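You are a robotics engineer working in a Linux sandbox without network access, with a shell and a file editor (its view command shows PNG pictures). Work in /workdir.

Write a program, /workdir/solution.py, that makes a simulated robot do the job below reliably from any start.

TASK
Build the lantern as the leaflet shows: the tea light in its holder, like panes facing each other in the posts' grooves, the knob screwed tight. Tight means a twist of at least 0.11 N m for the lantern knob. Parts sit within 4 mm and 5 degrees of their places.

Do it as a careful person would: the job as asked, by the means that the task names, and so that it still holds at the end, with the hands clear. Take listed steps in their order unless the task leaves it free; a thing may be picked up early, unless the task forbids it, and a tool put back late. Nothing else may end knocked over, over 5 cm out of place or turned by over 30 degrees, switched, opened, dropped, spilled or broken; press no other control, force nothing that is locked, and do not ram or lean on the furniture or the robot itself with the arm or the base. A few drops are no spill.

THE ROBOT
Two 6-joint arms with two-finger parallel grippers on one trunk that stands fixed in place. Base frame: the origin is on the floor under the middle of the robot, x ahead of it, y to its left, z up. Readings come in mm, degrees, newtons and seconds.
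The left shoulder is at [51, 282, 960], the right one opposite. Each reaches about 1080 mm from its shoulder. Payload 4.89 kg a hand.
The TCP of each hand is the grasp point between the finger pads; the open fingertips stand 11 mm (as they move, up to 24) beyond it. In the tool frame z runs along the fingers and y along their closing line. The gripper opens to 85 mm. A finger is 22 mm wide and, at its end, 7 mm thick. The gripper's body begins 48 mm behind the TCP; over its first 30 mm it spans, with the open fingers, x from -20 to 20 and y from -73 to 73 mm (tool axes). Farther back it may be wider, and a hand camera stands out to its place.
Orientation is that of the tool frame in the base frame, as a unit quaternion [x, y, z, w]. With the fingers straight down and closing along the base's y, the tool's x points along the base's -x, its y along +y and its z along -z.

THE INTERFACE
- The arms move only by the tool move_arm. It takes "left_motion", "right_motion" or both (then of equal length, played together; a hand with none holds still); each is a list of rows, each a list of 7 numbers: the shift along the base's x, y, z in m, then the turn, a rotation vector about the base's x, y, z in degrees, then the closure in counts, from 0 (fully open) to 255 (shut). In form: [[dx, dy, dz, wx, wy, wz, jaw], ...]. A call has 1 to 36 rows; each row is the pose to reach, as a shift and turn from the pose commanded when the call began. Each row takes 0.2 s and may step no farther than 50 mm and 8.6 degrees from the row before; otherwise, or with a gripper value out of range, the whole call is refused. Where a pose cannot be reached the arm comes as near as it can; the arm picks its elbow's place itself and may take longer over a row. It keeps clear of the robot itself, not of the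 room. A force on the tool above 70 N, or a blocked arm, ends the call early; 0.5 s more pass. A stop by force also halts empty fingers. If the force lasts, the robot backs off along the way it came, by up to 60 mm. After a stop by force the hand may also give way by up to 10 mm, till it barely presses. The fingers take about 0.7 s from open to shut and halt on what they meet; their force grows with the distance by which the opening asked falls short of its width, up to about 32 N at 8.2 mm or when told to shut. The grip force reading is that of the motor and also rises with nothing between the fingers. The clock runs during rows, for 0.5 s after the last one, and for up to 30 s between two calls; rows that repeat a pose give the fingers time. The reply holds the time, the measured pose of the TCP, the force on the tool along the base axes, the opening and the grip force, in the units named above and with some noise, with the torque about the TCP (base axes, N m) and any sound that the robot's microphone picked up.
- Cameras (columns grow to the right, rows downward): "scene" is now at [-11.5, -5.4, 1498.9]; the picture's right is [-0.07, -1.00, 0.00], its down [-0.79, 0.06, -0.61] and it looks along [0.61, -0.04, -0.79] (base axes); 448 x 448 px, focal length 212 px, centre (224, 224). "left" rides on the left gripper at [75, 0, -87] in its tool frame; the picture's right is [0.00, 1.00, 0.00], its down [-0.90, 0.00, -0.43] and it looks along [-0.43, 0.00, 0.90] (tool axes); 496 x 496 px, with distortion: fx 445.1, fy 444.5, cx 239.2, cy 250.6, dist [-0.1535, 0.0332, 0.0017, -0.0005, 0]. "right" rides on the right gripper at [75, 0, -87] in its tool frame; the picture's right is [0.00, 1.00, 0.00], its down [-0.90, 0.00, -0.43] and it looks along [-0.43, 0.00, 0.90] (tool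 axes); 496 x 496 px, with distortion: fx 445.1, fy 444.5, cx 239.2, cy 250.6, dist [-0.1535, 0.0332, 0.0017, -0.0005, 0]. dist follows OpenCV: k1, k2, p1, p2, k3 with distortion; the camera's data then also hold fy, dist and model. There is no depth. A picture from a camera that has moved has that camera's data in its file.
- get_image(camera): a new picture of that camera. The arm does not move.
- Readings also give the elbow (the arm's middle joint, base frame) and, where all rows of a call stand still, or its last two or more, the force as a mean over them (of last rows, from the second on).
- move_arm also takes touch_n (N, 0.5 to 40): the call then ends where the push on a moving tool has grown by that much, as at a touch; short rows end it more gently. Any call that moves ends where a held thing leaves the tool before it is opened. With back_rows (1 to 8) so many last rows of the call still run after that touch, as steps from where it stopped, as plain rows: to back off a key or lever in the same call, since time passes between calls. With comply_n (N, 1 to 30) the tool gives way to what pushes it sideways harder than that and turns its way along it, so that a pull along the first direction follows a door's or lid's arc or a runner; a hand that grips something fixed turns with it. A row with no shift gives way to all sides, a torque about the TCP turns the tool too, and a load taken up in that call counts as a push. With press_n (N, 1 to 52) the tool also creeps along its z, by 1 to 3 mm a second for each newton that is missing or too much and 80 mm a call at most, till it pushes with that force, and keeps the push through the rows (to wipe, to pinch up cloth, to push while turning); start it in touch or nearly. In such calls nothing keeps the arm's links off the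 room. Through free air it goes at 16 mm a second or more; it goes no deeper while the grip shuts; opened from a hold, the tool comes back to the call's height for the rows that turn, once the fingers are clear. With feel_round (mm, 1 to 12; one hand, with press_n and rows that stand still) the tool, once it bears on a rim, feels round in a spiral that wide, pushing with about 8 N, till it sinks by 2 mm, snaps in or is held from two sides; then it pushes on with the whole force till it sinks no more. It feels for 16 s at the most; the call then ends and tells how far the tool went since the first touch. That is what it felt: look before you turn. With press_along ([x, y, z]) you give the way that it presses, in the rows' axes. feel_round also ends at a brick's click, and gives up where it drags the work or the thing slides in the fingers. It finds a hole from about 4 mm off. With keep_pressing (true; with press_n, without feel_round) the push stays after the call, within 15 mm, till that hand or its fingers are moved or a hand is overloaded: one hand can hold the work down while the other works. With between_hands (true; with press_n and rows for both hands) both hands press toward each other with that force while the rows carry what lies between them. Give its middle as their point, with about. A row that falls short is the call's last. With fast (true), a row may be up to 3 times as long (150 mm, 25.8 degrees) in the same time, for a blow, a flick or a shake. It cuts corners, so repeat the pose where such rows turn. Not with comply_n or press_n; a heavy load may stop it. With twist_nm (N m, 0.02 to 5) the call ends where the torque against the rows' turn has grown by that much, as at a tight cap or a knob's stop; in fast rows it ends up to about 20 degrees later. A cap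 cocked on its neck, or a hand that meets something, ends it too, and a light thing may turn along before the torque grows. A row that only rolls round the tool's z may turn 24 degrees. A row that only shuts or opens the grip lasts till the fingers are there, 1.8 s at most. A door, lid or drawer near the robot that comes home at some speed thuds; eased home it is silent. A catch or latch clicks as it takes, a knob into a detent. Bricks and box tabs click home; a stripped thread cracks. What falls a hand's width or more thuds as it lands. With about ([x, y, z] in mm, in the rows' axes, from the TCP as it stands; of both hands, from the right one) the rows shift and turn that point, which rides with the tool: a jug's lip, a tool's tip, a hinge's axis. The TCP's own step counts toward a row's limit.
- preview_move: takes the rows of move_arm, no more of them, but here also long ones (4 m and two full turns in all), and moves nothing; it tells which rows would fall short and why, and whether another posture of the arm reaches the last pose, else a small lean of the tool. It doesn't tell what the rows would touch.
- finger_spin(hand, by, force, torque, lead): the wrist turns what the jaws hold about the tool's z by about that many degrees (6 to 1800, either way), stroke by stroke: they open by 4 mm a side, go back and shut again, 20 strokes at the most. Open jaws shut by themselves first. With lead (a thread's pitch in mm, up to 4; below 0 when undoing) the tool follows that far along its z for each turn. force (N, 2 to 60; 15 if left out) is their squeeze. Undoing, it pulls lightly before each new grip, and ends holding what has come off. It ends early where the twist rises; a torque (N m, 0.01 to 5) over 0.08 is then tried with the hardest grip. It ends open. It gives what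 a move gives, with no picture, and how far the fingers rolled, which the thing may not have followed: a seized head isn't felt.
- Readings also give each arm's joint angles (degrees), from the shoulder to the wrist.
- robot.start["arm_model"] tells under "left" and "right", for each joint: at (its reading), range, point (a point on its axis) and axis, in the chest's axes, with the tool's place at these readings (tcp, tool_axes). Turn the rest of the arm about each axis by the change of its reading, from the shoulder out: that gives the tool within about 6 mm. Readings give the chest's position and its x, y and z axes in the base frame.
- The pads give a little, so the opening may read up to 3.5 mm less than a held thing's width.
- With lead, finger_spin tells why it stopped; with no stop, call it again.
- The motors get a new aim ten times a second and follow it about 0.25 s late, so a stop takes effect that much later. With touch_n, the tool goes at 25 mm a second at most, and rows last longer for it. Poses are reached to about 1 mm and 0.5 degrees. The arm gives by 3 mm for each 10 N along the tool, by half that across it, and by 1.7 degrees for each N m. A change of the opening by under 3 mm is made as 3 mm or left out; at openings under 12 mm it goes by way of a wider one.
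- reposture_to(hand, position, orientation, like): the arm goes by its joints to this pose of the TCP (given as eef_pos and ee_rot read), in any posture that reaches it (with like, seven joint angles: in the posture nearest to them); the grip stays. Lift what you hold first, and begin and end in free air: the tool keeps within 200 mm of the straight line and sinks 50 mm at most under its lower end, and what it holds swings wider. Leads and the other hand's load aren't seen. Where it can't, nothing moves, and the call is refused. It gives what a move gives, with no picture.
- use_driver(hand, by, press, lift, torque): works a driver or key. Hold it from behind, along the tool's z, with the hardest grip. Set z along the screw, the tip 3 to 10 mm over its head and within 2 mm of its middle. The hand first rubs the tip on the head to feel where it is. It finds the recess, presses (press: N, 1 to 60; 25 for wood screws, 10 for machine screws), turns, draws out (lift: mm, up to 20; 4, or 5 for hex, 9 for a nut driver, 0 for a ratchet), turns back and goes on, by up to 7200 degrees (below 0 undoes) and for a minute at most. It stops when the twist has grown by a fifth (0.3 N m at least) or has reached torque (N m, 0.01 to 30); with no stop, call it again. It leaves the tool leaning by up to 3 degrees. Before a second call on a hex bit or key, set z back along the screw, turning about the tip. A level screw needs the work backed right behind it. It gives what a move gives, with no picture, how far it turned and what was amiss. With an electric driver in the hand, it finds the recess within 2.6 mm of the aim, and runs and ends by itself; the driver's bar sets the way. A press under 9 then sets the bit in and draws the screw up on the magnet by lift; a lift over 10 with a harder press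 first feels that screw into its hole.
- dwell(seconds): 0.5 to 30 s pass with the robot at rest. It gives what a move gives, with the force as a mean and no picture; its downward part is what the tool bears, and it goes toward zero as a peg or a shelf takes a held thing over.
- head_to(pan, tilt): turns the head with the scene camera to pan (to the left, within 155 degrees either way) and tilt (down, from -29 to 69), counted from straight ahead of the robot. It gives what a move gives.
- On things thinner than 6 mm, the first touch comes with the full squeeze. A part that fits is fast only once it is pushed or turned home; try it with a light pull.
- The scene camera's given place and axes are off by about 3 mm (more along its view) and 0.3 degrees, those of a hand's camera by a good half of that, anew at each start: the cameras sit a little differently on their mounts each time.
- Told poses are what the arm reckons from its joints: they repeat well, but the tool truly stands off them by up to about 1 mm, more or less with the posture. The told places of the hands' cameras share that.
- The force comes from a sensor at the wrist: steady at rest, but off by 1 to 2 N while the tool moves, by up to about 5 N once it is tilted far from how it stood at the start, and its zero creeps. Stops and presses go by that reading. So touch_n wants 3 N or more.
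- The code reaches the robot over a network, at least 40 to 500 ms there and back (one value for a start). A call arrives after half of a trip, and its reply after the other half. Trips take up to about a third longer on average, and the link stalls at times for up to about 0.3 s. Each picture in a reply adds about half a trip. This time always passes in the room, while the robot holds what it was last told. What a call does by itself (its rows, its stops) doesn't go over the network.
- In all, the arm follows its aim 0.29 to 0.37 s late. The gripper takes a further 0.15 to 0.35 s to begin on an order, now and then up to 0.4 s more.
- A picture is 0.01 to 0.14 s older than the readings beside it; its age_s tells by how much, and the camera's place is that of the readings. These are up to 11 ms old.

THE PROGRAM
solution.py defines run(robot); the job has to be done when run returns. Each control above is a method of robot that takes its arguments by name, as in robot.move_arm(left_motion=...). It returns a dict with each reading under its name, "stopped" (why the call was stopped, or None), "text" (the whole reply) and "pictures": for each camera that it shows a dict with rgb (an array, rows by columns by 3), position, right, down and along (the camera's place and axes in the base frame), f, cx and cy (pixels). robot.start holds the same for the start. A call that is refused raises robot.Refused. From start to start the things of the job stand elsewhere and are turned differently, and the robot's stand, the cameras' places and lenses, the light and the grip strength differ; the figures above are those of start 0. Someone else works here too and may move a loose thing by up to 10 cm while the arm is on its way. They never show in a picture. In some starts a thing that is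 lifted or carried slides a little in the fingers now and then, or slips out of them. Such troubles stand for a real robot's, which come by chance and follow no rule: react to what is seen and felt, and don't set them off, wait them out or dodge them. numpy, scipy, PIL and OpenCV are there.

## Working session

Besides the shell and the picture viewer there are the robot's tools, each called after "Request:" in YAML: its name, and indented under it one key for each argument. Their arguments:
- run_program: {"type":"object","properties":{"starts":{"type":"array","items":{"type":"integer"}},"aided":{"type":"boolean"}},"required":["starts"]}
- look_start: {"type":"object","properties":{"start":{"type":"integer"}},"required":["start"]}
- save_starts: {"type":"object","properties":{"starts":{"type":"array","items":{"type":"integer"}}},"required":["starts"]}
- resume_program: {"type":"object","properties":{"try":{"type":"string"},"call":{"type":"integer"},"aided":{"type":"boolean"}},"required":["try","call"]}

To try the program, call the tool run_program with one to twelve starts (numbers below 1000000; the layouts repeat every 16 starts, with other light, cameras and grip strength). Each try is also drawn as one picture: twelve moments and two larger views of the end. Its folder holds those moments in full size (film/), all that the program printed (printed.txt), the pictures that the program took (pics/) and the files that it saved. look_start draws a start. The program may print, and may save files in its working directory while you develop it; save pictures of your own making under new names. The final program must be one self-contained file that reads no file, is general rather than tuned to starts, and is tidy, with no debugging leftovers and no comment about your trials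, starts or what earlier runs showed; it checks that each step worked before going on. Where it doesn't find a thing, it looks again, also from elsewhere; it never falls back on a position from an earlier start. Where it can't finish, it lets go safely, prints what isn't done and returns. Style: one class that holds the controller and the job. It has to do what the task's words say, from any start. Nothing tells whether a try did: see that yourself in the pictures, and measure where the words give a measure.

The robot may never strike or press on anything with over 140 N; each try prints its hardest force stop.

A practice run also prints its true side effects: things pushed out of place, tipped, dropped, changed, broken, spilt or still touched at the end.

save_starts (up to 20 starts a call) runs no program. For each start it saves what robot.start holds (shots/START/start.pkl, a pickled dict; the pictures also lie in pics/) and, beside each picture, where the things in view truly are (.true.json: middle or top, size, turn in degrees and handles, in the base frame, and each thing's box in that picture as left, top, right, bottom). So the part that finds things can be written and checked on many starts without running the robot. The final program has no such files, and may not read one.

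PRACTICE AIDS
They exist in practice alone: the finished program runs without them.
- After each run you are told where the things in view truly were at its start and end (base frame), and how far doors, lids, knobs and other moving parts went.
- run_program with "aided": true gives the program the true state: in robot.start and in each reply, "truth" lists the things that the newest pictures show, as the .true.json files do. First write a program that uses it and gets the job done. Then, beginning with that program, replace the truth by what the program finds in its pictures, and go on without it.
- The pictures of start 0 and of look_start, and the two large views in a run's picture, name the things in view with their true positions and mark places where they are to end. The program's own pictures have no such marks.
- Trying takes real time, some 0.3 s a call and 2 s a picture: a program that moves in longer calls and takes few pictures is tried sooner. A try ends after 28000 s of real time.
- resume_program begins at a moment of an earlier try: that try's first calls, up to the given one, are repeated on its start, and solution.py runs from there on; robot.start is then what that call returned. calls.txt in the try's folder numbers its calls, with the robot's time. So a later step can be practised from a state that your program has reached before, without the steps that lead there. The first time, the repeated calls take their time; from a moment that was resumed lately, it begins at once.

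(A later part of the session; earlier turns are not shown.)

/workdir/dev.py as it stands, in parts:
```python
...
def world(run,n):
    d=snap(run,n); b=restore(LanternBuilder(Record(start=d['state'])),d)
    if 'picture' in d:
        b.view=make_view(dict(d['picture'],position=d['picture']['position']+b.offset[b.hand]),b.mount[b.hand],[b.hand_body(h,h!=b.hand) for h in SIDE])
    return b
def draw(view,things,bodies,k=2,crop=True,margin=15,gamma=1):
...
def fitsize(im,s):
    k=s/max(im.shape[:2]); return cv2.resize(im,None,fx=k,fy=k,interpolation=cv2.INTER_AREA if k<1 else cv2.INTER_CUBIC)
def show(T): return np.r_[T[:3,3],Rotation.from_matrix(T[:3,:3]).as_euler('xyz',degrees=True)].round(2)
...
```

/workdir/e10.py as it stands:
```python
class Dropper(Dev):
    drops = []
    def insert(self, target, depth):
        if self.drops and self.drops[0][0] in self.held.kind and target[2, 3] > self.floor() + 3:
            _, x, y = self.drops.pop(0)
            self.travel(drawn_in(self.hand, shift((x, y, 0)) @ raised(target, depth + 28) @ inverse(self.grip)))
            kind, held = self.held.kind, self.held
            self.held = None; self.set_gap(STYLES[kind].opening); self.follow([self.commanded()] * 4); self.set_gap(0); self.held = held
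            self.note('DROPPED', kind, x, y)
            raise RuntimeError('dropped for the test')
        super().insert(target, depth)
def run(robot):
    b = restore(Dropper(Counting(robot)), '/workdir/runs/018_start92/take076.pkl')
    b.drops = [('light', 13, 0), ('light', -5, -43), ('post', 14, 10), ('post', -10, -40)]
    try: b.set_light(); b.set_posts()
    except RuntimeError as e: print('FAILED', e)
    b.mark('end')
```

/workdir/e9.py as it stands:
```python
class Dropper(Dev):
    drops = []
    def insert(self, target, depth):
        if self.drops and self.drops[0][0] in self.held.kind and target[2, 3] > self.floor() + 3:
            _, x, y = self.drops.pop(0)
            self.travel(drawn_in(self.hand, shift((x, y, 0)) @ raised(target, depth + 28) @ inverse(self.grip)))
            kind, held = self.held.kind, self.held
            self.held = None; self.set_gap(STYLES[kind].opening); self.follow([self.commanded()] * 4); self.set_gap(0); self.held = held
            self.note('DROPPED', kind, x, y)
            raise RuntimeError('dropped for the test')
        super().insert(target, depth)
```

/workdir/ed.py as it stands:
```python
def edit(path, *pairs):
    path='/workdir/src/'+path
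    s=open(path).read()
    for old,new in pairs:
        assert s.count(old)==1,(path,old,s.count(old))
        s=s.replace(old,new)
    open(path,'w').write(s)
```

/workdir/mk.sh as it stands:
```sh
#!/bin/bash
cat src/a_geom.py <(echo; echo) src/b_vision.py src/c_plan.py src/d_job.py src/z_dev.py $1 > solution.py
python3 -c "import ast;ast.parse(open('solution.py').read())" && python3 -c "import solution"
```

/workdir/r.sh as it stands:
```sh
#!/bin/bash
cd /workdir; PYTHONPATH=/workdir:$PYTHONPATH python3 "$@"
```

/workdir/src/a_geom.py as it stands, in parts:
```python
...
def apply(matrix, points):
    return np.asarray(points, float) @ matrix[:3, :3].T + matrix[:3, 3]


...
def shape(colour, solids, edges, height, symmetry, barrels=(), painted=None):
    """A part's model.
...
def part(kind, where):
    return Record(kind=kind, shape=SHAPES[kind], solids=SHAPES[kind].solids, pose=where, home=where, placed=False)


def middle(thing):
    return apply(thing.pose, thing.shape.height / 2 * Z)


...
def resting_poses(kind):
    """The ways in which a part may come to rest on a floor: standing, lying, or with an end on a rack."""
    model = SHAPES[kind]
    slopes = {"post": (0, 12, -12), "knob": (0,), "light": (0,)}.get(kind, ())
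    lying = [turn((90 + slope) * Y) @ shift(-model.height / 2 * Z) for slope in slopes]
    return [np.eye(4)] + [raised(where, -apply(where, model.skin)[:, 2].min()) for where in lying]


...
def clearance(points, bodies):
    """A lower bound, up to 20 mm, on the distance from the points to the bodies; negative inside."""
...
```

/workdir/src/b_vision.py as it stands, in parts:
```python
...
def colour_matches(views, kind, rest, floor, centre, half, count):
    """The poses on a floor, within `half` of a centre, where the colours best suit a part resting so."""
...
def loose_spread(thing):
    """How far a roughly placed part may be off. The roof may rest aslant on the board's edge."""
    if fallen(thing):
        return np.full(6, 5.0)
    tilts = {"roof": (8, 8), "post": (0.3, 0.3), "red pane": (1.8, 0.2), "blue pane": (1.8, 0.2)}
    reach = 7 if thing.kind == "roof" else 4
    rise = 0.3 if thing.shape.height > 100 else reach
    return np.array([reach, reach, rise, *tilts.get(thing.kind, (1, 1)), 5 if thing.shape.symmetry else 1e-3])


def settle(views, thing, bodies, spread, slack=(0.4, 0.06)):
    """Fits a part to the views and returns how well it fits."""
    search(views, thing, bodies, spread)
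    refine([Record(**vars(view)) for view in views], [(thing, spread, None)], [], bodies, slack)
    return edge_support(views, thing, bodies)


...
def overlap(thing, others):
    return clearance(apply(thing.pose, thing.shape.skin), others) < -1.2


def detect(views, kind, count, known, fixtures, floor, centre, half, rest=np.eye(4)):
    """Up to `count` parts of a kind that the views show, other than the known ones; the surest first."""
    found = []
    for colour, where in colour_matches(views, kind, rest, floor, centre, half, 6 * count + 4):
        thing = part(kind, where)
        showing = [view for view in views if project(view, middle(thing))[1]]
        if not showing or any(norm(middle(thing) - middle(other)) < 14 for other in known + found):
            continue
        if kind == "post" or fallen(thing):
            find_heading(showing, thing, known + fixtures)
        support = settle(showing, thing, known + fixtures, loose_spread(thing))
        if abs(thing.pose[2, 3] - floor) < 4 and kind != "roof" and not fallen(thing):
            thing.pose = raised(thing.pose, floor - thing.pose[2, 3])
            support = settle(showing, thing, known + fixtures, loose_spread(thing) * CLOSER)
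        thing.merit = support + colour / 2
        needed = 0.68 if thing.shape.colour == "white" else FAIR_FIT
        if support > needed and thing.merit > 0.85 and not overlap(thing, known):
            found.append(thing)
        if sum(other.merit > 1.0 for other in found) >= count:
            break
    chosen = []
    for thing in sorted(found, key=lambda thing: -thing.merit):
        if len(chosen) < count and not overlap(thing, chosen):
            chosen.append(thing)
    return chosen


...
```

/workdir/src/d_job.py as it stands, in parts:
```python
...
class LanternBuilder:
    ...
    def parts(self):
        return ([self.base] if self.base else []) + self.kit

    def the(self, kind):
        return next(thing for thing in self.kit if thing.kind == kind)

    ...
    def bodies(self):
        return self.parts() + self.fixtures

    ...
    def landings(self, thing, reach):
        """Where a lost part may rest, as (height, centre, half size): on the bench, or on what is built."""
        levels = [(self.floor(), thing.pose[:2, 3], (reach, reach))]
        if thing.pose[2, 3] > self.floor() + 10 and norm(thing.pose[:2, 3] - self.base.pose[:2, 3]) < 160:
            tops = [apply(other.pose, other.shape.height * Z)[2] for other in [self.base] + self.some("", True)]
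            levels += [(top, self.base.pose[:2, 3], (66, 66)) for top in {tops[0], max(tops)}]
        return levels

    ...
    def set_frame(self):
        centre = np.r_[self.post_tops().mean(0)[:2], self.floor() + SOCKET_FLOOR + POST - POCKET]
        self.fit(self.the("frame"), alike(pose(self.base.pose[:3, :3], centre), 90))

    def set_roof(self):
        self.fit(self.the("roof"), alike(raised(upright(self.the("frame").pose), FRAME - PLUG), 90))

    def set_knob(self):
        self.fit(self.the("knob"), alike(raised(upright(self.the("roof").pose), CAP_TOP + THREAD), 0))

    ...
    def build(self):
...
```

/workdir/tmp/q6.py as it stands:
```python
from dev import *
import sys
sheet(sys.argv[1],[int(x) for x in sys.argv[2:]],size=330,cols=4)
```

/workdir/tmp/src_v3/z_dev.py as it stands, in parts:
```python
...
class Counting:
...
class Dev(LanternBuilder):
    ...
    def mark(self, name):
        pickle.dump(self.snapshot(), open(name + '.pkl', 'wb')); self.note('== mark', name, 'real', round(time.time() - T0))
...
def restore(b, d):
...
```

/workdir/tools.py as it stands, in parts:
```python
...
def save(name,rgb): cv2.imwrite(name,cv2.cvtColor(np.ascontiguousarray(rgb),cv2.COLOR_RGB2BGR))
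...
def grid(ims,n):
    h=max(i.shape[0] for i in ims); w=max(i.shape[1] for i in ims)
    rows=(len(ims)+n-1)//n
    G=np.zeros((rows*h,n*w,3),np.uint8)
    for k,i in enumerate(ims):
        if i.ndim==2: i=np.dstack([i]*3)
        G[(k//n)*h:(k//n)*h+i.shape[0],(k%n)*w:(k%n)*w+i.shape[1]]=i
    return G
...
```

```bash
cd /workdir && grep -v "== mark" runs/020_start92/log.txt | cut -c1-190; ./r.sh tmp/q6.py 020_start92 $(grep FOUND runs/020_start92/log.txt | sed 's/.* v\([0-9]*\) FOUND.*/\1/') $(ls runs/020_start92/v*.pkl | tail -4 | sed 's/.*v0*//; s/.pkl//')
```

```text
[180] c76 v0 plan light right 0 [ 744.93 -235.92  805.32 -179.89   -0.74 -165.  ] [ 729.72 -100.96  795.41   -0.09    0.01   -0.15]
[188] c80 v1 sight light 0.97 [ 0.35  0.06 -0.16 -0.04 -0.36  0.  ]
[190] c82 v2 sight light 0.93 [ 0.48  0.24 -0.07 -0.07 -1.26  0.  ]
[194] c85 v3 sight light 0.83 [-0.47 -0.43  0.07 -0.01 -0.36  0.  ]
[199] c87 v3 gap 37.5 41.1 [744.2, -236.2, 840.2]
[206] c91 v3 DROPPED light 13 0
[206] c91 v3 MISHAP RuntimeError: dropped for the test 0.0 [743.0, -101.2, 873.0]
[216] c98 v5 FOUND light [ 763.14 -131.9   812.18   43.67   86.71    3.89] moved [ 20.55 -30.68 -23.68]
[216] c98 v5 placed light 0.91 [ 33.49 -30.87  16.73  45.2   86.69   5.57]
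[216] c98 v5 plan light right 61 [ 785.93 -155.05  823.78  155.3   -44.76  158.86] [ 744.49 -236.11  768.63    0.      0.     30.  ]
[230] c101 v6 sight light 0.92 [ 0.49 -0.22  0.36 60.58  1.3  60.91]
[232] c103 v7 sight light 0.85 [ 0.02 -0.05  0.   -3.96 -1.99 -4.03]
[237] c106 v8 sight light 0.82 [-0.09  0.15 -0.13  1.36  0.68  1.45]
[242] c108 v8 gap 37.2 40.9 [786.7, -155.4, 857.7]
[252] c112 v10 grip 0.86 [-0.82  0.01  0.35 -0.07  0.66 -0.13] off [-0.15  0.27  0.2 ] at [ 0.15  0.83 28.27  0.26  0.72 -0.02]
[254] c115 v12 grip 0.84 [ 0.32  0.08 -0.29 -0.04 -1.03  0.02] off [ 0.03 -0.04 -0.08] at [ 0.2   0.21 11.78  0.58 -1.    0.01]
[259] c117 v12 tap from [-0.29 -0.12  4.03] to [-0.14 -0.42  0.77] [0.9, -1.9, 2.6]
[259] c119 v14 grip 0.92 [ 0.04  0.15  0.37 -0.09  0.18 -0.11] off [-0.    0.   -0.02] at [-0.26 -0.09  0.42  0.03  0.07  0.19]
[263] c123 v16 placed light 0.92 [-0.28 -0.23  0.13 -0.3  -0.1   0.19]
[263] c123 v16 plan light right 0 [ 744.22 -236.31  805.45 -179.79    0.23 -179.81] [ 729.72 -100.96  795.41   -0.05    0.07   44.85]
[272] c126 v17 sight light 0.97 [ 0.35 -0.27 -0.15 -0.14  0.21  0.  ]
[274] c128 v18 sight light 0.96 [-0.18 -0.07  0.06 -0.42 -0.03  0.  ]
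[279] c131 v19 sight light 0.9 [-0.25 -0.17  0.03  0.54 -0.01  0.  ]
[283] c133 v19 gap 37.5 40.3 [744.4, -236.3, 840.1]
[290] c137 v19 DROPPED light -5 -43
[290] c137 v19 MISHAP RuntimeError: dropped for the test 0.0 [725.1, -143.5, 871.7]
[300] c144 v21 FOUND light [ 726.5  -147.32  792.64   -0.2    -0.3     0.  ] moved [  1.91  -4.22 -42.46]
[300] c144 v21 placed light 0.62 [-34.98 -30.6   -2.84  -0.11  -0.31 -44.85]
[300] c144 v21 plan light right 2 [ 726.31 -147.19  829.33 -179.64   -0.02 -120.  ] [ 729.72 -100.96  795.41   -0.07   -0.05  -45.15]
[311] c147 v22 sight light 0.99 [-0.27 -0.15 -0.06 -0.56  0.2   0.  ]
[313] c149 v23 sight light 0.96 [ 0.05 -0.1  -0.01 -0.37 -0.39  0.  ]
[317] c152 v24 sight light 0.95 [-0.06  0.31  0.05  0.21  0.86  0.01]
[322] c154 v24 gap 37.5 40.9 [725.8, -146.9, 863.9]
[329] c158 v26 grip 0.81 [ 0.8  -0.18 -1.21 -0.29 -0.29 -0.03] off [-0.1   0.01 -0.26] at [-1.1  -0.46 40.97  0.42  0.48 -0.45]
[331] c161 v28 grip 0.86 [-0.33  0.14  0.52  0.08  1.39  0.1 ] off [ 0.11  0.18 -0.03] at [-0.05 -0.16 23.23 -1.26  0.71 -0.56]
[339] c164 v28 tap from [-0.01  0.13 15.92] to [0.12 0.22 0.72] [0.1, -0.2, 0.7]
[339] c166 v30 grip 0.88 [ 0.82 -0.1   0.34 -0.12 -2.09 -0.02] off [ 0.02 -0.01  0.11] at [ 0.08  0.39  0.49  1.68 -0.9   0.04]
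[344] c170 v32 placed light 0.98 [ 0.22  0.46  0.21  1.   -0.74  0.01]
[344] c170 v32 plan post right 4 [ 654.84  109.37  891.8  -179.71    0.1   -89.85] [779.86 -51.08 774.52   0.09  -0.01 179.85]
[362] c174 v33 sight post 0.93 [ 0.16 -0.31  0.   -0.12  0.05 -0.34]
[364] c176 v34 sight post 0.94 [-0.03  0.43  0.   -0.13  0.06 -0.38]
[369] c179 v35 sight post 0.98 [-0.84 -0.72  0.   -0.2  -0.26 -0.55]
[373] c181 v35 gap 17.9 40.4 [655.0, 109.5, 927.0]
[382] c185 v35 DROPPED post 14 10
[382] c185 v35 MISHAP RuntimeError: dropped for the test 0.0 [794.3, -41.1, 943.5]
[391] c192 v37 FOUND post [796.59 -38.96 777.25  83.54 -88.85  92.78] moved [  2.55   2.17 -43.15]
[391] c192 v37 placed post 0.56 [-16.7  -12.16   2.76  82.66 -88.93 -86.18]
[391] c192 v37 plan post right 87 [817.43 -39.91 797.06 178.67 -30.12  -3.02] [779.86 -51.08 774.52   0.09  -0.01 179.85]
[422] c196 v38 sight post 0.98 [-0.66 -0.07 -0.15 -0.19 -0.67  0.04]
[424] c198 v39 sight post 0.99 [ 0.37 -0.1  -0.2  -0.13  0.7  -0.01]
[428] c201 v40 sight post 0.99 [-0.24  0.23  0.4   0.35  0.19 -0.09]
[432] c203 v40 gap 17.9 40.8 [816.6, -40.9, 832.3]
   !! 204 stopped in row 6 (right hand): the held thing left the tool; the commanded pose is now the measured one ['heard: thud']
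[434] c204 v40 MISHAP RuntimeError: a part slipped out of the fingers 0.0 [813.4, -44.8, 963.7]
[449] c212 v42 FOUND post [ 680.69   39.93  777.32 -117.99  -89.84  -71.13] moved [-245.05   98.01 -159.67]
[449] c212 v42 placed post 0.99 [  99.42  -90.74    2.92 -108.54  -89.75   99.58]
```

View /workdir/tmp/a.png

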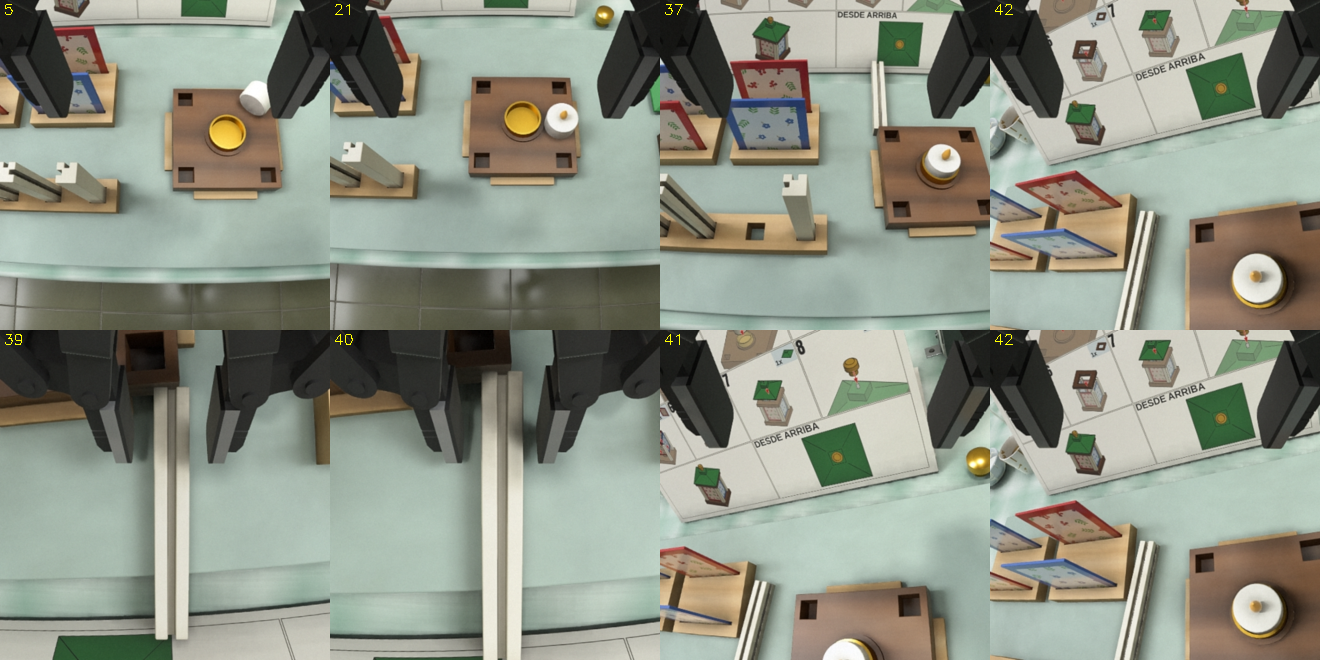

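```bash
cd /workdir && cat e9.py - > e10.py <<'E'
def run(robot):
    b = restore(Dropper(Counting(robot)), '/workdir/runs/018_start92/take344.pkl')
    b.drops = [('frame', 4, 3), ('frame', -6, -18), ('roof', 5, 3), ('roof', 8, -22), ('knob', 4, 0), ('knob', 0, -14)]
    try: b.set_frame(); b.set_roof(); b.set_knob()
    except RuntimeError as e: print('FAILED', e)
    b.mark('end')
E
./mk.sh e10.py
```

```text
(no output)
```

Request:
resume_program:
  try: "018_start92"
  call: 344

```text
start 92: the program ran to its end; ended at 614 s after 4 calls; force stops 1, the hardest at 81 N; side effects: none; picture: runs/021_start92/film.png
truly, at the start (base frame, mm): tea light holder middle [665.0, -235.0, 776.0], turned -90.0 degrees; battery tea light middle [745.0, -235.0, 790.0], turned -90.0 degrees; lantern post middle [655.0, 55.0, 836.0], turned 0.0 degrees; lantern post middle [655.0, 110.0, 836.0], turned -90.0 degrees; lantern post middle [655.0, 165.0, 836.0], turned 180.0 degrees; lantern post middle [655.0, 220.0, 836.0], turned -90.0 degrees; berry pane middle [766.0, 235.0, 821.0], turned -90.0 degrees; blue flower pane middle [766.0, 100.0, 821.0], turned -90.0 degrees; berry pane middle [826.0, 100.0, 821.0], turned -90.0 degrees; blue flower pane middle [826.0, 235.0, 821.0], turned -90.0 degrees; lantern top frame middle [657.0, -355.0, 777.0], turned -90.0 degrees; lantern roof middle [825.0, -355.0, 803.0], turned -90.0 degrees; lantern knob middle [922.0, -235.0, 774.0], turned -112.0 degrees; lantern base middle [730.0, -100.0, 783.0], turned -90.0 degrees; lantern work board middle [735.0, -100.0, 775.0], turned -90.0 degrees; paint cup middle [1020.0, 300.0, 790.0], turned -90.0 degrees
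truly, at the end (base frame, mm): battery tea light middle [730.0, -100.0, 817.0], turned -90.0 degrees; lantern post middle [663.0, -15.0, 836.0], turned 1.0 degrees; lantern post middle [780.0, -50.0, 842.0], turned -180.0 degrees; lantern post middle [780.0, -151.0, 842.0], turned 90.0 degrees; lantern post middle [680.0, -50.0, 842.0], turned -89.0 degrees; berry pane middle [766.0, 235.0, 821.0], turned -90.0 degrees; blue flower pane middle [766.0, 100.0, 821.0], turned -90.0 degrees; berry pane middle [826.0, 100.0, 821.0], turned -90.0 degrees; blue flower pane middle [826.0, 235.0, 821.0], turned -90.0 degrees; lantern top frame middle [657.0, -355.0, 777.0], turned -90.0 degrees; lantern roof middle [825.0, -355.0, 803.0], turned -90.0 degrees; lantern work board middle [735.0, -100.0, 775.0], turned -90.0 degrees; lantern base middle [730.0, -100.0, 783.0], turned -90.0 degrees; lantern leaflet middle [1025.0, 20.0, 893.0], turned -90.0 degrees
truly, parts that move: drying box door turns from 0 (shut) to 110 (open) degrees: 0 at the start, 0 to 0 on the way, 0 at the end
Starting on the frame again: the left hand did not get through.
FAILED the right hand did not get through
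```

```bash
cd /workdir && R=$(ls -d runs/02*_start92 | tail -1); grep -v "== mark" $R/log.txt | cut -c1-190; ./r.sh tmp/q6.py $(basename $R) $(grep "FOUND\|placed" $R/log.txt | sed 's/.* v\([0-9]*\) [Fp].*/\1/' | uniq) $(ls $R/v*.pkl | tail -4 | sed 's/.*v0*//; s/.pkl//')
```

```text
[603] c344 v0 plan frame right 11 [ 656.58 -303.47  793.94 -179.29    0.02  179.9 ] [ 729.73 -100.96  899.61   -0.09    0.01   -0.15]
[610] c346 v0 gap 85.1 0.0 [737.3, 74.8, 1072.9]
[610] c346 v0 MISHAP RuntimeError: the left hand did not get through 85.1 [737.3, 74.8, 1072.9]ls: cannot access 'runs/021_start92/v*.pkl': No such file or directory
Traceback (most recent call last):
  File "/workdir/tmp/q6.py", line 3, in <module>
    sheet(sys.argv[1],[int(x) for x in sys.argv[2:]],size=330,cols=4)
    ~~~~~^^^^^^^^^^^^^^^^^^^^^^^^^^^^^^^^^^^^^^^^^^^^^^^^^^^^^^^^^^^^
  File "/workdir/dev.py", line 40, in sheet
    save(out,grid(ims,cols))
             ~~~~^^^^^^^^^^
  File "/workdir/tools.py", line 12, in grid
    h=max(i.shape[0] for i in ims); w=max(i.shape[1] for i in ims)
ValueError: max() iterable argument is empty
```

View /workdir/tmp/a.png

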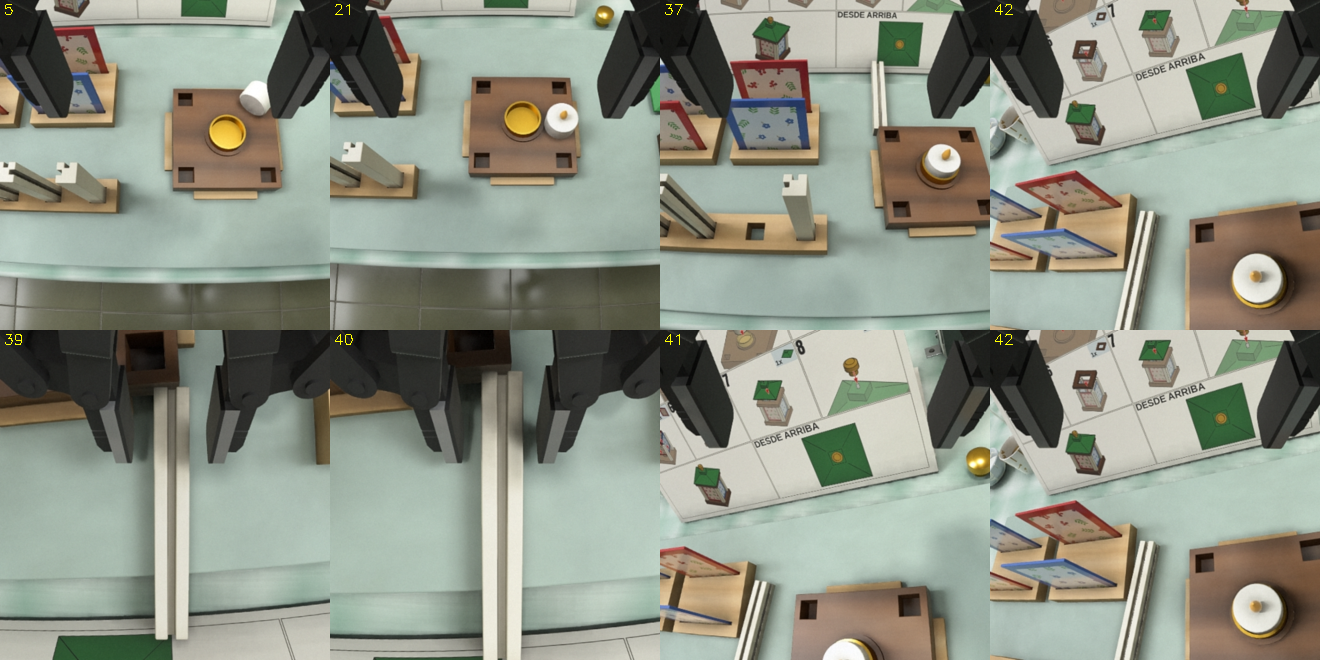

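```bash
cd /workdir && tail -8 runs/021_start92/calls.txt; cat runs/021_start92/log.txt | cut -c1-200; paste <(sed -n '190,224p' runs/018_start92/calls.txt) <(sed -n '190,224p' runs/021_start92/calls.txt) | head -40; cat e9.py - > e10.py <<'E'
def run(robot):
    b = Dropper(Counting(robot))
    r = np.random.default_rng(int(np.asarray(robot.start['pictures']['scene']['rgb']).sum()))
    def off(lo, hi):
        a, d = r.uniform(0, 2 * np.pi), r.uniform(lo, hi); return round(d * np.cos(a)), round(d * np.sin(a))
    b.drops = [('frame', *off(3, 25)), ('roof', *off(3, 25)), ('knob', *off(2, 12))]
    b.build(); b.mark('end')
E
./mk.sh e10.py
```

```text
341 601.1 s move_arm
342 602.8 s move_arm
343 603.0 s get_image
344 603.4 s get_image
345 609.3 s move_arm
346 610.5 s move_arm
347 612.8 s move_arm
348 613.8 s move_arm
[603] c344 v0 == mark take344 real 435
[603] c344 v0 plan frame right 11 [ 656.58 -303.47  793.94 -179.29    0.02  179.9 ] [ 729.73 -100.96  899.61   -0.09    0.01   -0.15]
[610] c346 v0 gap 85.1 0.0 [737.3, 74.8, 1072.9]
[610] c346 v0 MISHAP RuntimeError: the left hand did not get through 85.1 [737.3, 74.8, 1072.9]
[610] c346 v0 == mark mishap346 real 441
[614] c348 v0 == mark end real 444
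190 370.8 s get_image	190 372.4 s get_image
191 376.6 s move_arm	191 378.3 s move_arm
192 378.4 s move_arm	192 379.9 s move_arm
193 380.3 s move_arm	193 381.6 s move_arm
194 385.1 s move_arm	194 386.4 s move_arm
195 385.4 s get_image	195 386.7 s get_image
196 386.9 s move_arm	196 388.2 s move_arm
197 387.1 s get_image	197 388.4 s get_image
198 388.4 s move_arm	198 389.7 s move_arm
199 392.2 s move_arm	199 393.5 s move_arm
200 392.4 s get_image	200 393.8 s get_image
201 394.1 s move_arm	201 395.4 s move_arm
202 395.9 s move_arm	202 397.2 s move_arm
203 399.5 s move_arm	203 399.7 s move_arm
204 403.4 s move_arm	204 403.6 s move_arm
205 403.6 s get_image	205 403.8 s get_image
206 404.0 s get_image	206 404.1 s get_image
207 405.8 s move_arm	207 406.0 s move_arm
208 406.1 s get_image	208 406.2 s get_image
209 406.4 s get_image	209 406.6 s get_image
210 408.3 s move_arm	210 408.4 s move_arm
211 409.5 s move_arm	211 409.7 s move_arm
212 410.8 s move_arm	212 410.9 s move_arm
213 413.6 s move_arm	213 413.8 s move_arm
214 414.7 s move_arm	214 414.8 s move_arm
215 418.1 s move_arm	215 419.3 s move_arm
216 418.4 s get_image	216 419.5 s get_image
217 418.7 s get_image	217 419.9 s get_image
218 420.7 s move_arm	218 422.1 s move_arm
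219 422.4 s move_arm	219 423.7 s move_arm
220 422.6 s get_image	220 424.0 s get_image
221 423.0 s get_image	221 424.3 s get_image
222 431.4 s move_arm	222 432.8 s move_arm
223 432.9 s move_arm	223 434.2 s move_arm
224 436.8 s move_arm	224 437.5 s move_arm
```

Request:
run_program:
  starts: [87,93,92,95]

```text
start 87: the program ran to its end; ended at 729 s after 405 calls; force stops 0; side effects: none; picture: runs/022_start87/film.png
truly, at the start (base frame, mm): tea light holder middle [655.0, 53.0, 776.0], turned -83.0 degrees; battery tea light middle [803.0, 107.0, 790.0], turned 143.0 degrees; lantern post middle [705.0, 155.0, 836.0], turned 0.0 degrees; lantern post middle [705.0, 210.0, 836.0], turned -90.0 degrees; lantern post middle [705.0, 265.0, 836.0], turned 180.0 degrees; lantern post middle [705.0, 320.0, 836.0], turned -90.0 degrees; berry pane middle [816.0, 335.0, 821.0], turned -90.0 degrees; blue flower pane middle [816.0, 200.0, 821.0], turned -90.0 degrees; berry pane middle [876.0, 200.0, 821.0], turned -90.0 degrees; blue flower pane middle [876.0, 335.0, 821.0], turned -90.0 degrees; lantern top frame middle [707.0, -255.0, 777.0], turned -90.0 degrees; lantern roof middle [947.0, -208.0, 803.0], turned -176.0 degrees; lantern knob middle [939.0, 2.0, 783.0], turned -117.0 degrees; lantern base middle [780.0, 0.0, 783.0], turned -90.0 degrees; lantern work board middle [785.0, 0.0, 775.0], turned -90.0 degrees
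truly, at the end (base frame, mm): tea light holder middle [780.0, 0.0, 800.0], turned -83.0 degrees; battery tea light middle [780.0, 0.0, 817.0], turned -172.0 degrees; lantern post middle [831.0, -50.0, 843.0], turned 90.0 degrees; lantern post middle [730.0, -51.0, 842.0], turned 0.0 degrees; lantern post middle [832.0, 50.0, 843.0], turned 180.0 degrees; lantern post middle [730.0, 50.0, 842.0], turned -90.0 degrees; berry pane middle [730.0, -1.0, 845.0], turned -90.0 degrees; blue flower pane middle [781.0, -51.0, 845.0], turned 0.0 degrees; berry pane middle [832.0, 0.0, 845.0], turned -90.0 degrees; blue flower pane middle [781.0, 49.0, 845.0], turned 180.0 degrees; lantern top frame middle [758.0, -2.0, 916.0], turned 0.0 degrees; lantern roof middle [947.0, -208.0, 803.0], turned -176.0 degrees; lantern knob middle [655.0, 53.0, 783.0], turned -117.0 degrees
truly, parts that move: drying box door turns from 0 (shut) to 110 (open) degrees: 0 at the start, 0 to 0 on the way, 0 at the end
Starting on the frame again: dropped for the test.
Stopped, as the frame is lost. Not done: the top frame, the roof, the knob, tightening the knob.

start 93: the program ran to its end; ended at 985 s after 517 calls; force stops 0; side effects: none; picture: runs/022_start93/film.png
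truly, at the start (base frame, mm): tea light holder middle [715.0, -135.0, 776.0], turned -90.0 degrees; battery tea light middle [863.0, 111.0, 790.0], turned -88.0 degrees; lantern post middle [705.0, 155.0, 836.0], turned 0.0 degrees; lantern post middle [705.0, 210.0, 836.0], turned -90.0 degrees; lantern post middle [705.0, 265.0, 836.0], turned 180.0 degrees; lantern post middle [705.0, 320.0, 836.0], turned -90.0 degrees; berry pane middle [816.0, 335.0, 821.0], turned -90.0 degrees; blue flower pane middle [816.0, 200.0, 821.0], turned -90.0 degrees; berry pane middle [876.0, 200.0, 821.0], turned -90.0 degrees; blue flower pane middle [876.0, 335.0, 821.0], turned -90.0 degrees; lantern top frame middle [707.0, -255.0, 777.0], turned -90.0 degrees; lantern roof middle [961.0, -244.0, 802.0], turned 75.0 degrees; lantern base middle [780.0, 0.0, 783.0], turned -90.0 degrees; lantern work board middle [785.0, 0.0, 775.0], turned -90.0 degrees; 34 mm flat brush middle [828.0, 702.0, 774.0], turned -155.0 degrees
truly, at the end (base frame, mm): lantern post middle [730.0, -50.0, 842.0], turned 0.0 degrees; lantern post middle [730.0, 50.0, 842.0], turned -90.0 degrees; berry pane middle [730.0, 0.0, 845.0], turned -90.0 degrees; lantern top frame middle [781.0, -1.0, 908.0], turned 0.0 degrees; lantern roof middle [780.0, -1.0, 943.0], turned 89.0 degrees
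truly, parts that move: drying box door turns from 0 (shut) to 110 (open) degrees: 0 at the start, 0 to 0 on the way, 0 at the end
Starting on the frame again: dropped for the test.
Starting on the roof again: dropped for the test.
Starting on the knob again: dropped for the test.
Stopped, as the knob is out of reach. Not done: the knob, tightening the knob.

start 92: the program ran to its end; ended at 1168 s after 555 calls; force stops 0; side effects: none; picture: runs/022_start92/film.png
truly, at the start (base frame, mm): tea light holder middle [665.0, -235.0, 776.0], turned -90.0 degrees; battery tea light middle [745.0, -235.0, 790.0], turned -90.0 degrees; lantern post middle [655.0, 55.0, 836.0], turned 0.0 degrees; lantern post middle [655.0, 110.0, 836.0], turned -90.0 degrees; lantern post middle [655.0, 165.0, 836.0], turned 180.0 degrees; lantern post middle [655.0, 220.0, 836.0], turned -90.0 degrees; berry pane middle [766.0, 235.0, 821.0], turned -90.0 degrees; blue flower pane middle [766.0, 100.0, 821.0], turned -90.0 degrees; berry pane middle [826.0, 100.0, 821.0], turned -90.0 degrees; blue flower pane middle [826.0, 235.0, 821.0], turned -90.0 degrees; lantern top frame middle [657.0, -355.0, 777.0], turned -90.0 degrees; lantern roof middle [825.0, -355.0, 803.0], turned -90.0 degrees; lantern knob middle [922.0, -235.0, 774.0], turned -112.0 degrees; lantern base middle [730.0, -100.0, 783.0], turned -90.0 degrees; lantern work board middle [735.0, -100.0, 775.0], turned -90.0 degrees; paint cup middle [1020.0, 300.0, 790.0], turned -90.0 degrees
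truly, at the end (base frame, mm): lantern post middle [679.0, -149.0, 842.0], turned -2.0 degrees; lantern post middle [781.0, -51.0, 842.0], turned 178.0 degrees; lantern post middle [681.0, -49.0, 842.0], turned -92.0 degrees; berry pane middle [731.0, -50.0, 845.0], turned 0.0 degrees; blue flower pane middle [680.0, -99.0, 845.0], turned -90.0 degrees; lantern top frame middle [730.0, -100.0, 908.0], turned -91.0 degrees; lantern roof middle [730.0, -100.0, 943.0], turned -92.0 degrees; lantern knob middle [730.0, -100.0, 981.0], turned -72.0 degrees
truly, parts that move: drying box door turns from 0 (shut) to 110 (open) degrees: 0 at the start, 0 to 0 on the way, 0 at the end; drying box knob turns from -35 (shut) to 35 (open) degrees: -35 at the start, -35 to -35 on the way, -35 at the end
Starting on the post again: a part slipped out of the fingers.
Starting on the frame again: dropped for the test.
Starting on the roof again: the roof is not where it was.
Starting on the roof again: dropped for the test.
Starting on the knob again: dropped for the test.
The lantern is built.

start 95: the program ran to its end; ended at 795 s after 471 calls; force stops 0; side effects: none; picture: runs/022_start95/film.png
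truly, at the start (base frame, mm): tea light holder middle [618.0, -19.0, 776.0], turned 30.0 degrees; battery tea light middle [745.0, -235.0, 790.0], turned -90.0 degrees; lantern post middle [655.0, 55.0, 836.0], turned 0.0 degrees; lantern post middle [655.0, 110.0, 836.0], turned -90.0 degrees; lantern post middle [655.0, 165.0, 836.0], turned -180.0 degrees; lantern post middle [655.0, 220.0, 836.0], turned -90.0 degrees; berry pane middle [766.0, 235.0, 821.0], turned -90.0 degrees; blue flower pane middle [766.0, 100.0, 821.0], turned -90.0 degrees; berry pane middle [826.0, 100.0, 821.0], turned -90.0 degrees; blue flower pane middle [826.0, 235.0, 821.0], turned -90.0 degrees; lantern top frame middle [657.0, -355.0, 777.0], turned -90.0 degrees; lantern roof middle [895.0, -292.0, 803.0], turned -76.0 degrees; lantern knob middle [879.0, -125.0, 783.0], turned 75.0 degrees; lantern base middle [730.0, -100.0, 783.0], turned -90.0 degrees; lantern work board middle [735.0, -100.0, 775.0], turned -90.0 degrees
truly, at the end (base frame, mm): lantern post middle [680.0, -150.0, 842.0], turned 0.0 degrees; lantern post middle [680.0, -50.0, 842.0], turned -90.0 degrees; berry pane middle [730.0, -150.0, 845.0], turned 0.0 degrees; blue flower pane middle [680.0, -100.0, 845.0], turned -90.0 degrees; lantern top frame middle [730.0, -100.0, 908.0], turned -90.0 degrees; lantern roof middle [731.0, -100.0, 943.0], turned -90.0 degrees
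truly, parts that move: drying box door turns from 0 (shut) to 110 (open) degrees: 0 at the start, 0 to 0 on the way, 0 at the end; drying box knob turns from -35 (shut) to 35 (open) degrees: -35 at the start, -35 to -35 on the way, -35 at the end
Starting on the frame again: dropped for the test.
Starting on the roof again: dropped for the test.
Starting on the knob again: dropped for the test.
Stopped, as the knob is lost. Not done: the knob, tightening the knob.
```

```bash
cd /workdir && grep -h -A6 "DROPPED" runs/022_start*/log.txt | grep "DROPPED\|FOUND\|placed\|plan\|end" | cut -c1-170; cat > tmp/q9.py <<'E'
from dev import *
ims=[]
for run in ('022_start87','022_start93','022_start95'):
    fs=sorted(glob.glob(f'runs/{run}/v*.pkl'))[-4:]
    for f in fs:
        b=world(run,int(f[-7:-4])); im=fitsize(draw(b.view,[],b.bodies(),k=2,crop=False),330); cv2.putText(im,run[-2:]+' '+f[-7:-4],(3,14),0,.5,(255,255,0),1); ims.append(im)
save('tmp/a.png',grid(ims,4))
E
./r.sh tmp/q9.py
```

```text
[699] c391 v143 DROPPED frame -22 -2
[729] c405 v148 == mark end real 903
[721] c375 v137 DROPPED frame 12 7
[730] c382 v139 FOUND frame [742.25 -93.71 909.83   0.01  -0.01  -0.5 ] moved [  0.1   -0.47 -27.11]
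[730] c382 v139 placed frame 0.97 [12.12  7.39 10.38  0.12 -0.01 -0.35]
[730] c382 v139 plan frame right 1 [742.7  -41.71 935.73 179.99   0.01 179.5 ] [ 730.11 -101.08  899.47   -0.11    0.01   -0.15]
[810] c434 v157 DROPPED roof 14 3
[819] c441 v159 FOUND roof [745.67 -97.88 916.6    0.05  -0.13  -0.91] moved [  0.84  -0.5  -27.8 ]
[819] c441 v159 placed roof 0.9 [14.68  2.45  7.62  0.05 -0.13 -0.73]
[819] c441 v159 plan roof right 1 [745.52 -97.93 981.33 179.95   0.13 179.09] [ 730.98 -100.28  908.98    0.      0.     -0.18]
[889] c485 v173 DROPPED knob 11 -5
[899] c492 v175 FOUND knob [ 742.58 -106.1   966.     -0.26   -0.67    0.  ] moved [  0.69  -0.44 -38.29]
[899] c492 v175 placed knob 0.5 [  9.46  -8.05  -5.21  -0.26  -0.67 -14.57]
[899] c492 v175 plan knob right 1 [ 742.17 -105.94 1000.87 -179.92    0.71  165.  ] [ 731.4  -100.69  971.21    0.      0.     29.57]
[776] c398 v143 DROPPED frame 24 4
[788] c405 v145 FOUND frame [803.11   4.88 910.79  -0.19  -0.09  -0.76] moved [ -0.68   1.33 -27.95]
[788] c405 v145 placed frame 0.88 [  5.21 -22.09  10.36  -0.06  -0.   -90.65]
[788] c405 v145 plan frame right 6 [ 751.08    5.66  936.6  -179.91   -0.19  -90.76] [781.03  -0.31 900.41  -0.13  -0.08  -0.1 ]
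[863] c449 v159 DROPPED roof 4 9
[874] c458 v163 FOUND roof [787.4    9.04 917.7   -0.02  -0.24  -0.29] moved [4.63 5.34 9.35]
[874] c458 v163 placed roof 0.95 [  9.77  -6.1    7.75  -0.02  -0.24 -90.06]
[874] c458 v163 plan roof left 12 [ 784.78    9.07  982.26 -179.98    8.24  179.71] [781.26  -0.71 909.95   0.     0.    -0.23]
[956] c501 v177 DROPPED knob 6 3
[977] c516 v184 FOUND knob [703.19 314.41 779.4  -16.7   78.64  76.76] moved [ -77.72  311.7  -193.44]
[977] c516 v184 placed knob 0.81 [-160.61  282.21 -192.83  -16.7    78.64   92.53]
[985] c517 v184 == mark end real 1165
[629] c357 v132 DROPPED frame -11 -11
[638] c364 v134 FOUND frame [ 718.99 -111.83  909.95    0.02    0.01    0.41] moved [  0.48  -0.79 -27.56]
[638] c364 v134 placed frame 0.96 [-11.3  -10.76  10.19   0.12  -0.01   0.39]
[638] c364 v134 plan frame right 1 [ 718.62  -59.84  935.84  179.98   -0.01 -179.59] [ 730.29 -101.08  899.74   -0.1     0.02    0.02]
[698] c405 v148 DROPPED roof 14 1
[706] c412 v150 FOUND roof [ 744.54 -100.13  914.63    0.19   -4.96   -0.1 ] moved [  0.85  -0.54 -29.86]
[706] c412 v150 placed roof 0.92 [13.99  0.64  5.4   0.19 -4.96 -0.05]
[706] c412 v150 plan roof right 1 [ 738.95 -100.34  979.11  179.81    4.96  179.9 ] [ 730.55 -100.76  909.23    0.      0.     -0.05]
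[770] c455 v164 DROPPED knob 5 -6
[795] c471 v171 == mark end real 991
```

View /workdir/tmp/a.png

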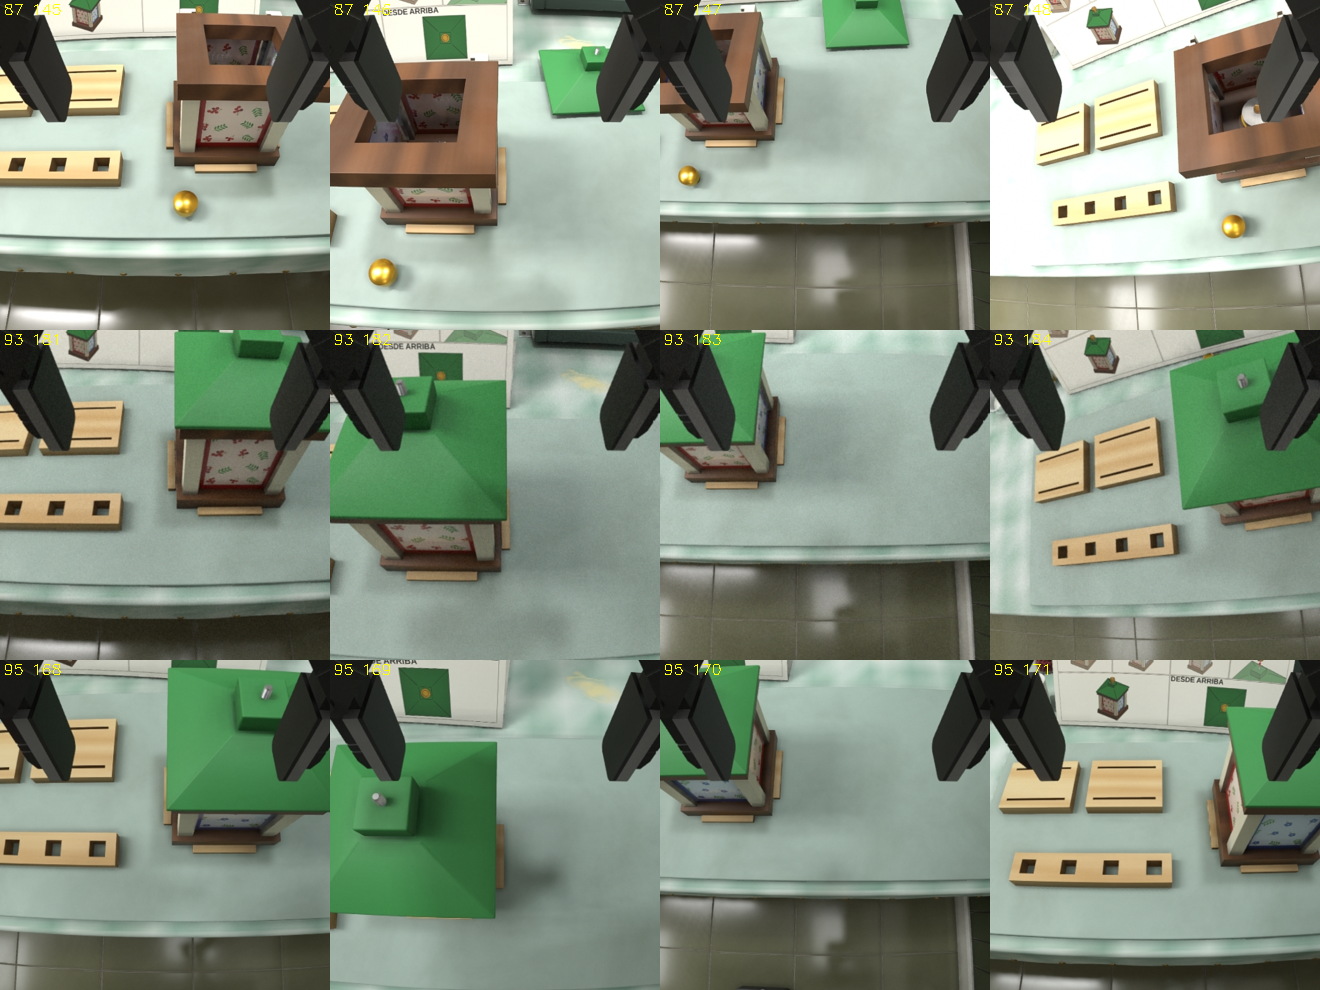

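```bash
cd /workdir && cat > tmp/e.py <<'E'
from ed import edit
edit('b_vision.py',
('''    """How far a roughly placed part may be off. The roof may rest aslant on the board's edge."""''',
 '''    """How far a roughly placed part may be off. The broad ones may rest aslant on something."""'''),
('''    tilts = {"roof": (8, 8), "post": (0.3, 0.3), "red pane": (1.8, 0.2), "blue pane": (1.8, 0.2)}''',
 '''    tilts = {"roof": (8, 8), "frame": (3, 3), "post": (0.3, 0.3), "red pane": (1.8, 0.2), "blue pane": (1.8, 0.2)}'''),
('''        if support > needed and thing.merit > 0.85 and not overlap(thing, known):
''','''        free = not overlap(thing, known) and clearance(middle(thing)[None], fixtures) > 0
        if support > needed and thing.merit > 0.85 and free:
'''))
E
./r.sh tmp/e.py; cat > tmp/q9.py <<'E'
from dev import *
import sys
run,kind,n0,n1=sys.argv[1],sys.argv[2],int(sys.argv[3]),int(sys.argv[4])
b=world(run,n0); t=b.the(kind); views=[]
others=[o for o in b.parts() if o is not t]
for n,reach in zip(range(n0,n1+1),(130,150,150,300,300)):
    views.append(world(run,n).view); t0=time.time()
    found=[m for rest in resting_poses(kind) if len(views)>1 for L in b.landings(t,reach) for m in detect(views,kind,1,others,b.fixtures,*L,rest)]
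    print(n,[(round(m.merit,2),show(m.pose)) for m in found],time.time()-t0)
    if kind=='frame' and len(views)>1:
        for L in b.landings(t,reach)[1:]:
            for c,w in colour_matches(views,kind,np.eye(4),*L,3):
                m=part(kind,w); s=settle(views,m,others+b.fixtures,loose_spread(m)); print('   ',round(c,2),show(w),round(s,2),show(m.pose),round(clearance(apply(m.pose,m.shape.skin),others),1))
E
./r.sh tmp/q9.py 022_start87 frame 144 146 & ./r.sh tmp/q9.py 022_start93 knob 180 184; wait
```

```text
180 [] 0.00011396408081054688
181 [] 0.43335890769958496
182 [] 0.2064218521118164
183 [] 0.8278369903564453
184 [] 2.267031192779541
144 [] 3.266334533691406e-05
145 [] 2.8362042903900146
    0.46 [756.13  -3.08 910.45   0.     0.     0.  ] 0.98 [757.12  -2.6  907.54  -0.1    7.99  -0.5 ] -2.2
    0.25 [ 765.13 -102.08  910.45    0.      0.      7.5 ] 0.51 [ 761.91 -106.74  906.73   -0.09    4.95    0.8 ] -4.9
    0.25 [846.13  -3.08 910.45   0.     0.     0.  ] 0.31 [851.3   -5.15 908.89   1.51   0.9    1.67] -1.9
146 [] 1.4450950622558594
    0.54 [756.13  -3.08 910.45   0.     0.     0.  ] 0.97 [757.02  -2.58 907.65  -0.04   7.97  -0.51] -2.1
```

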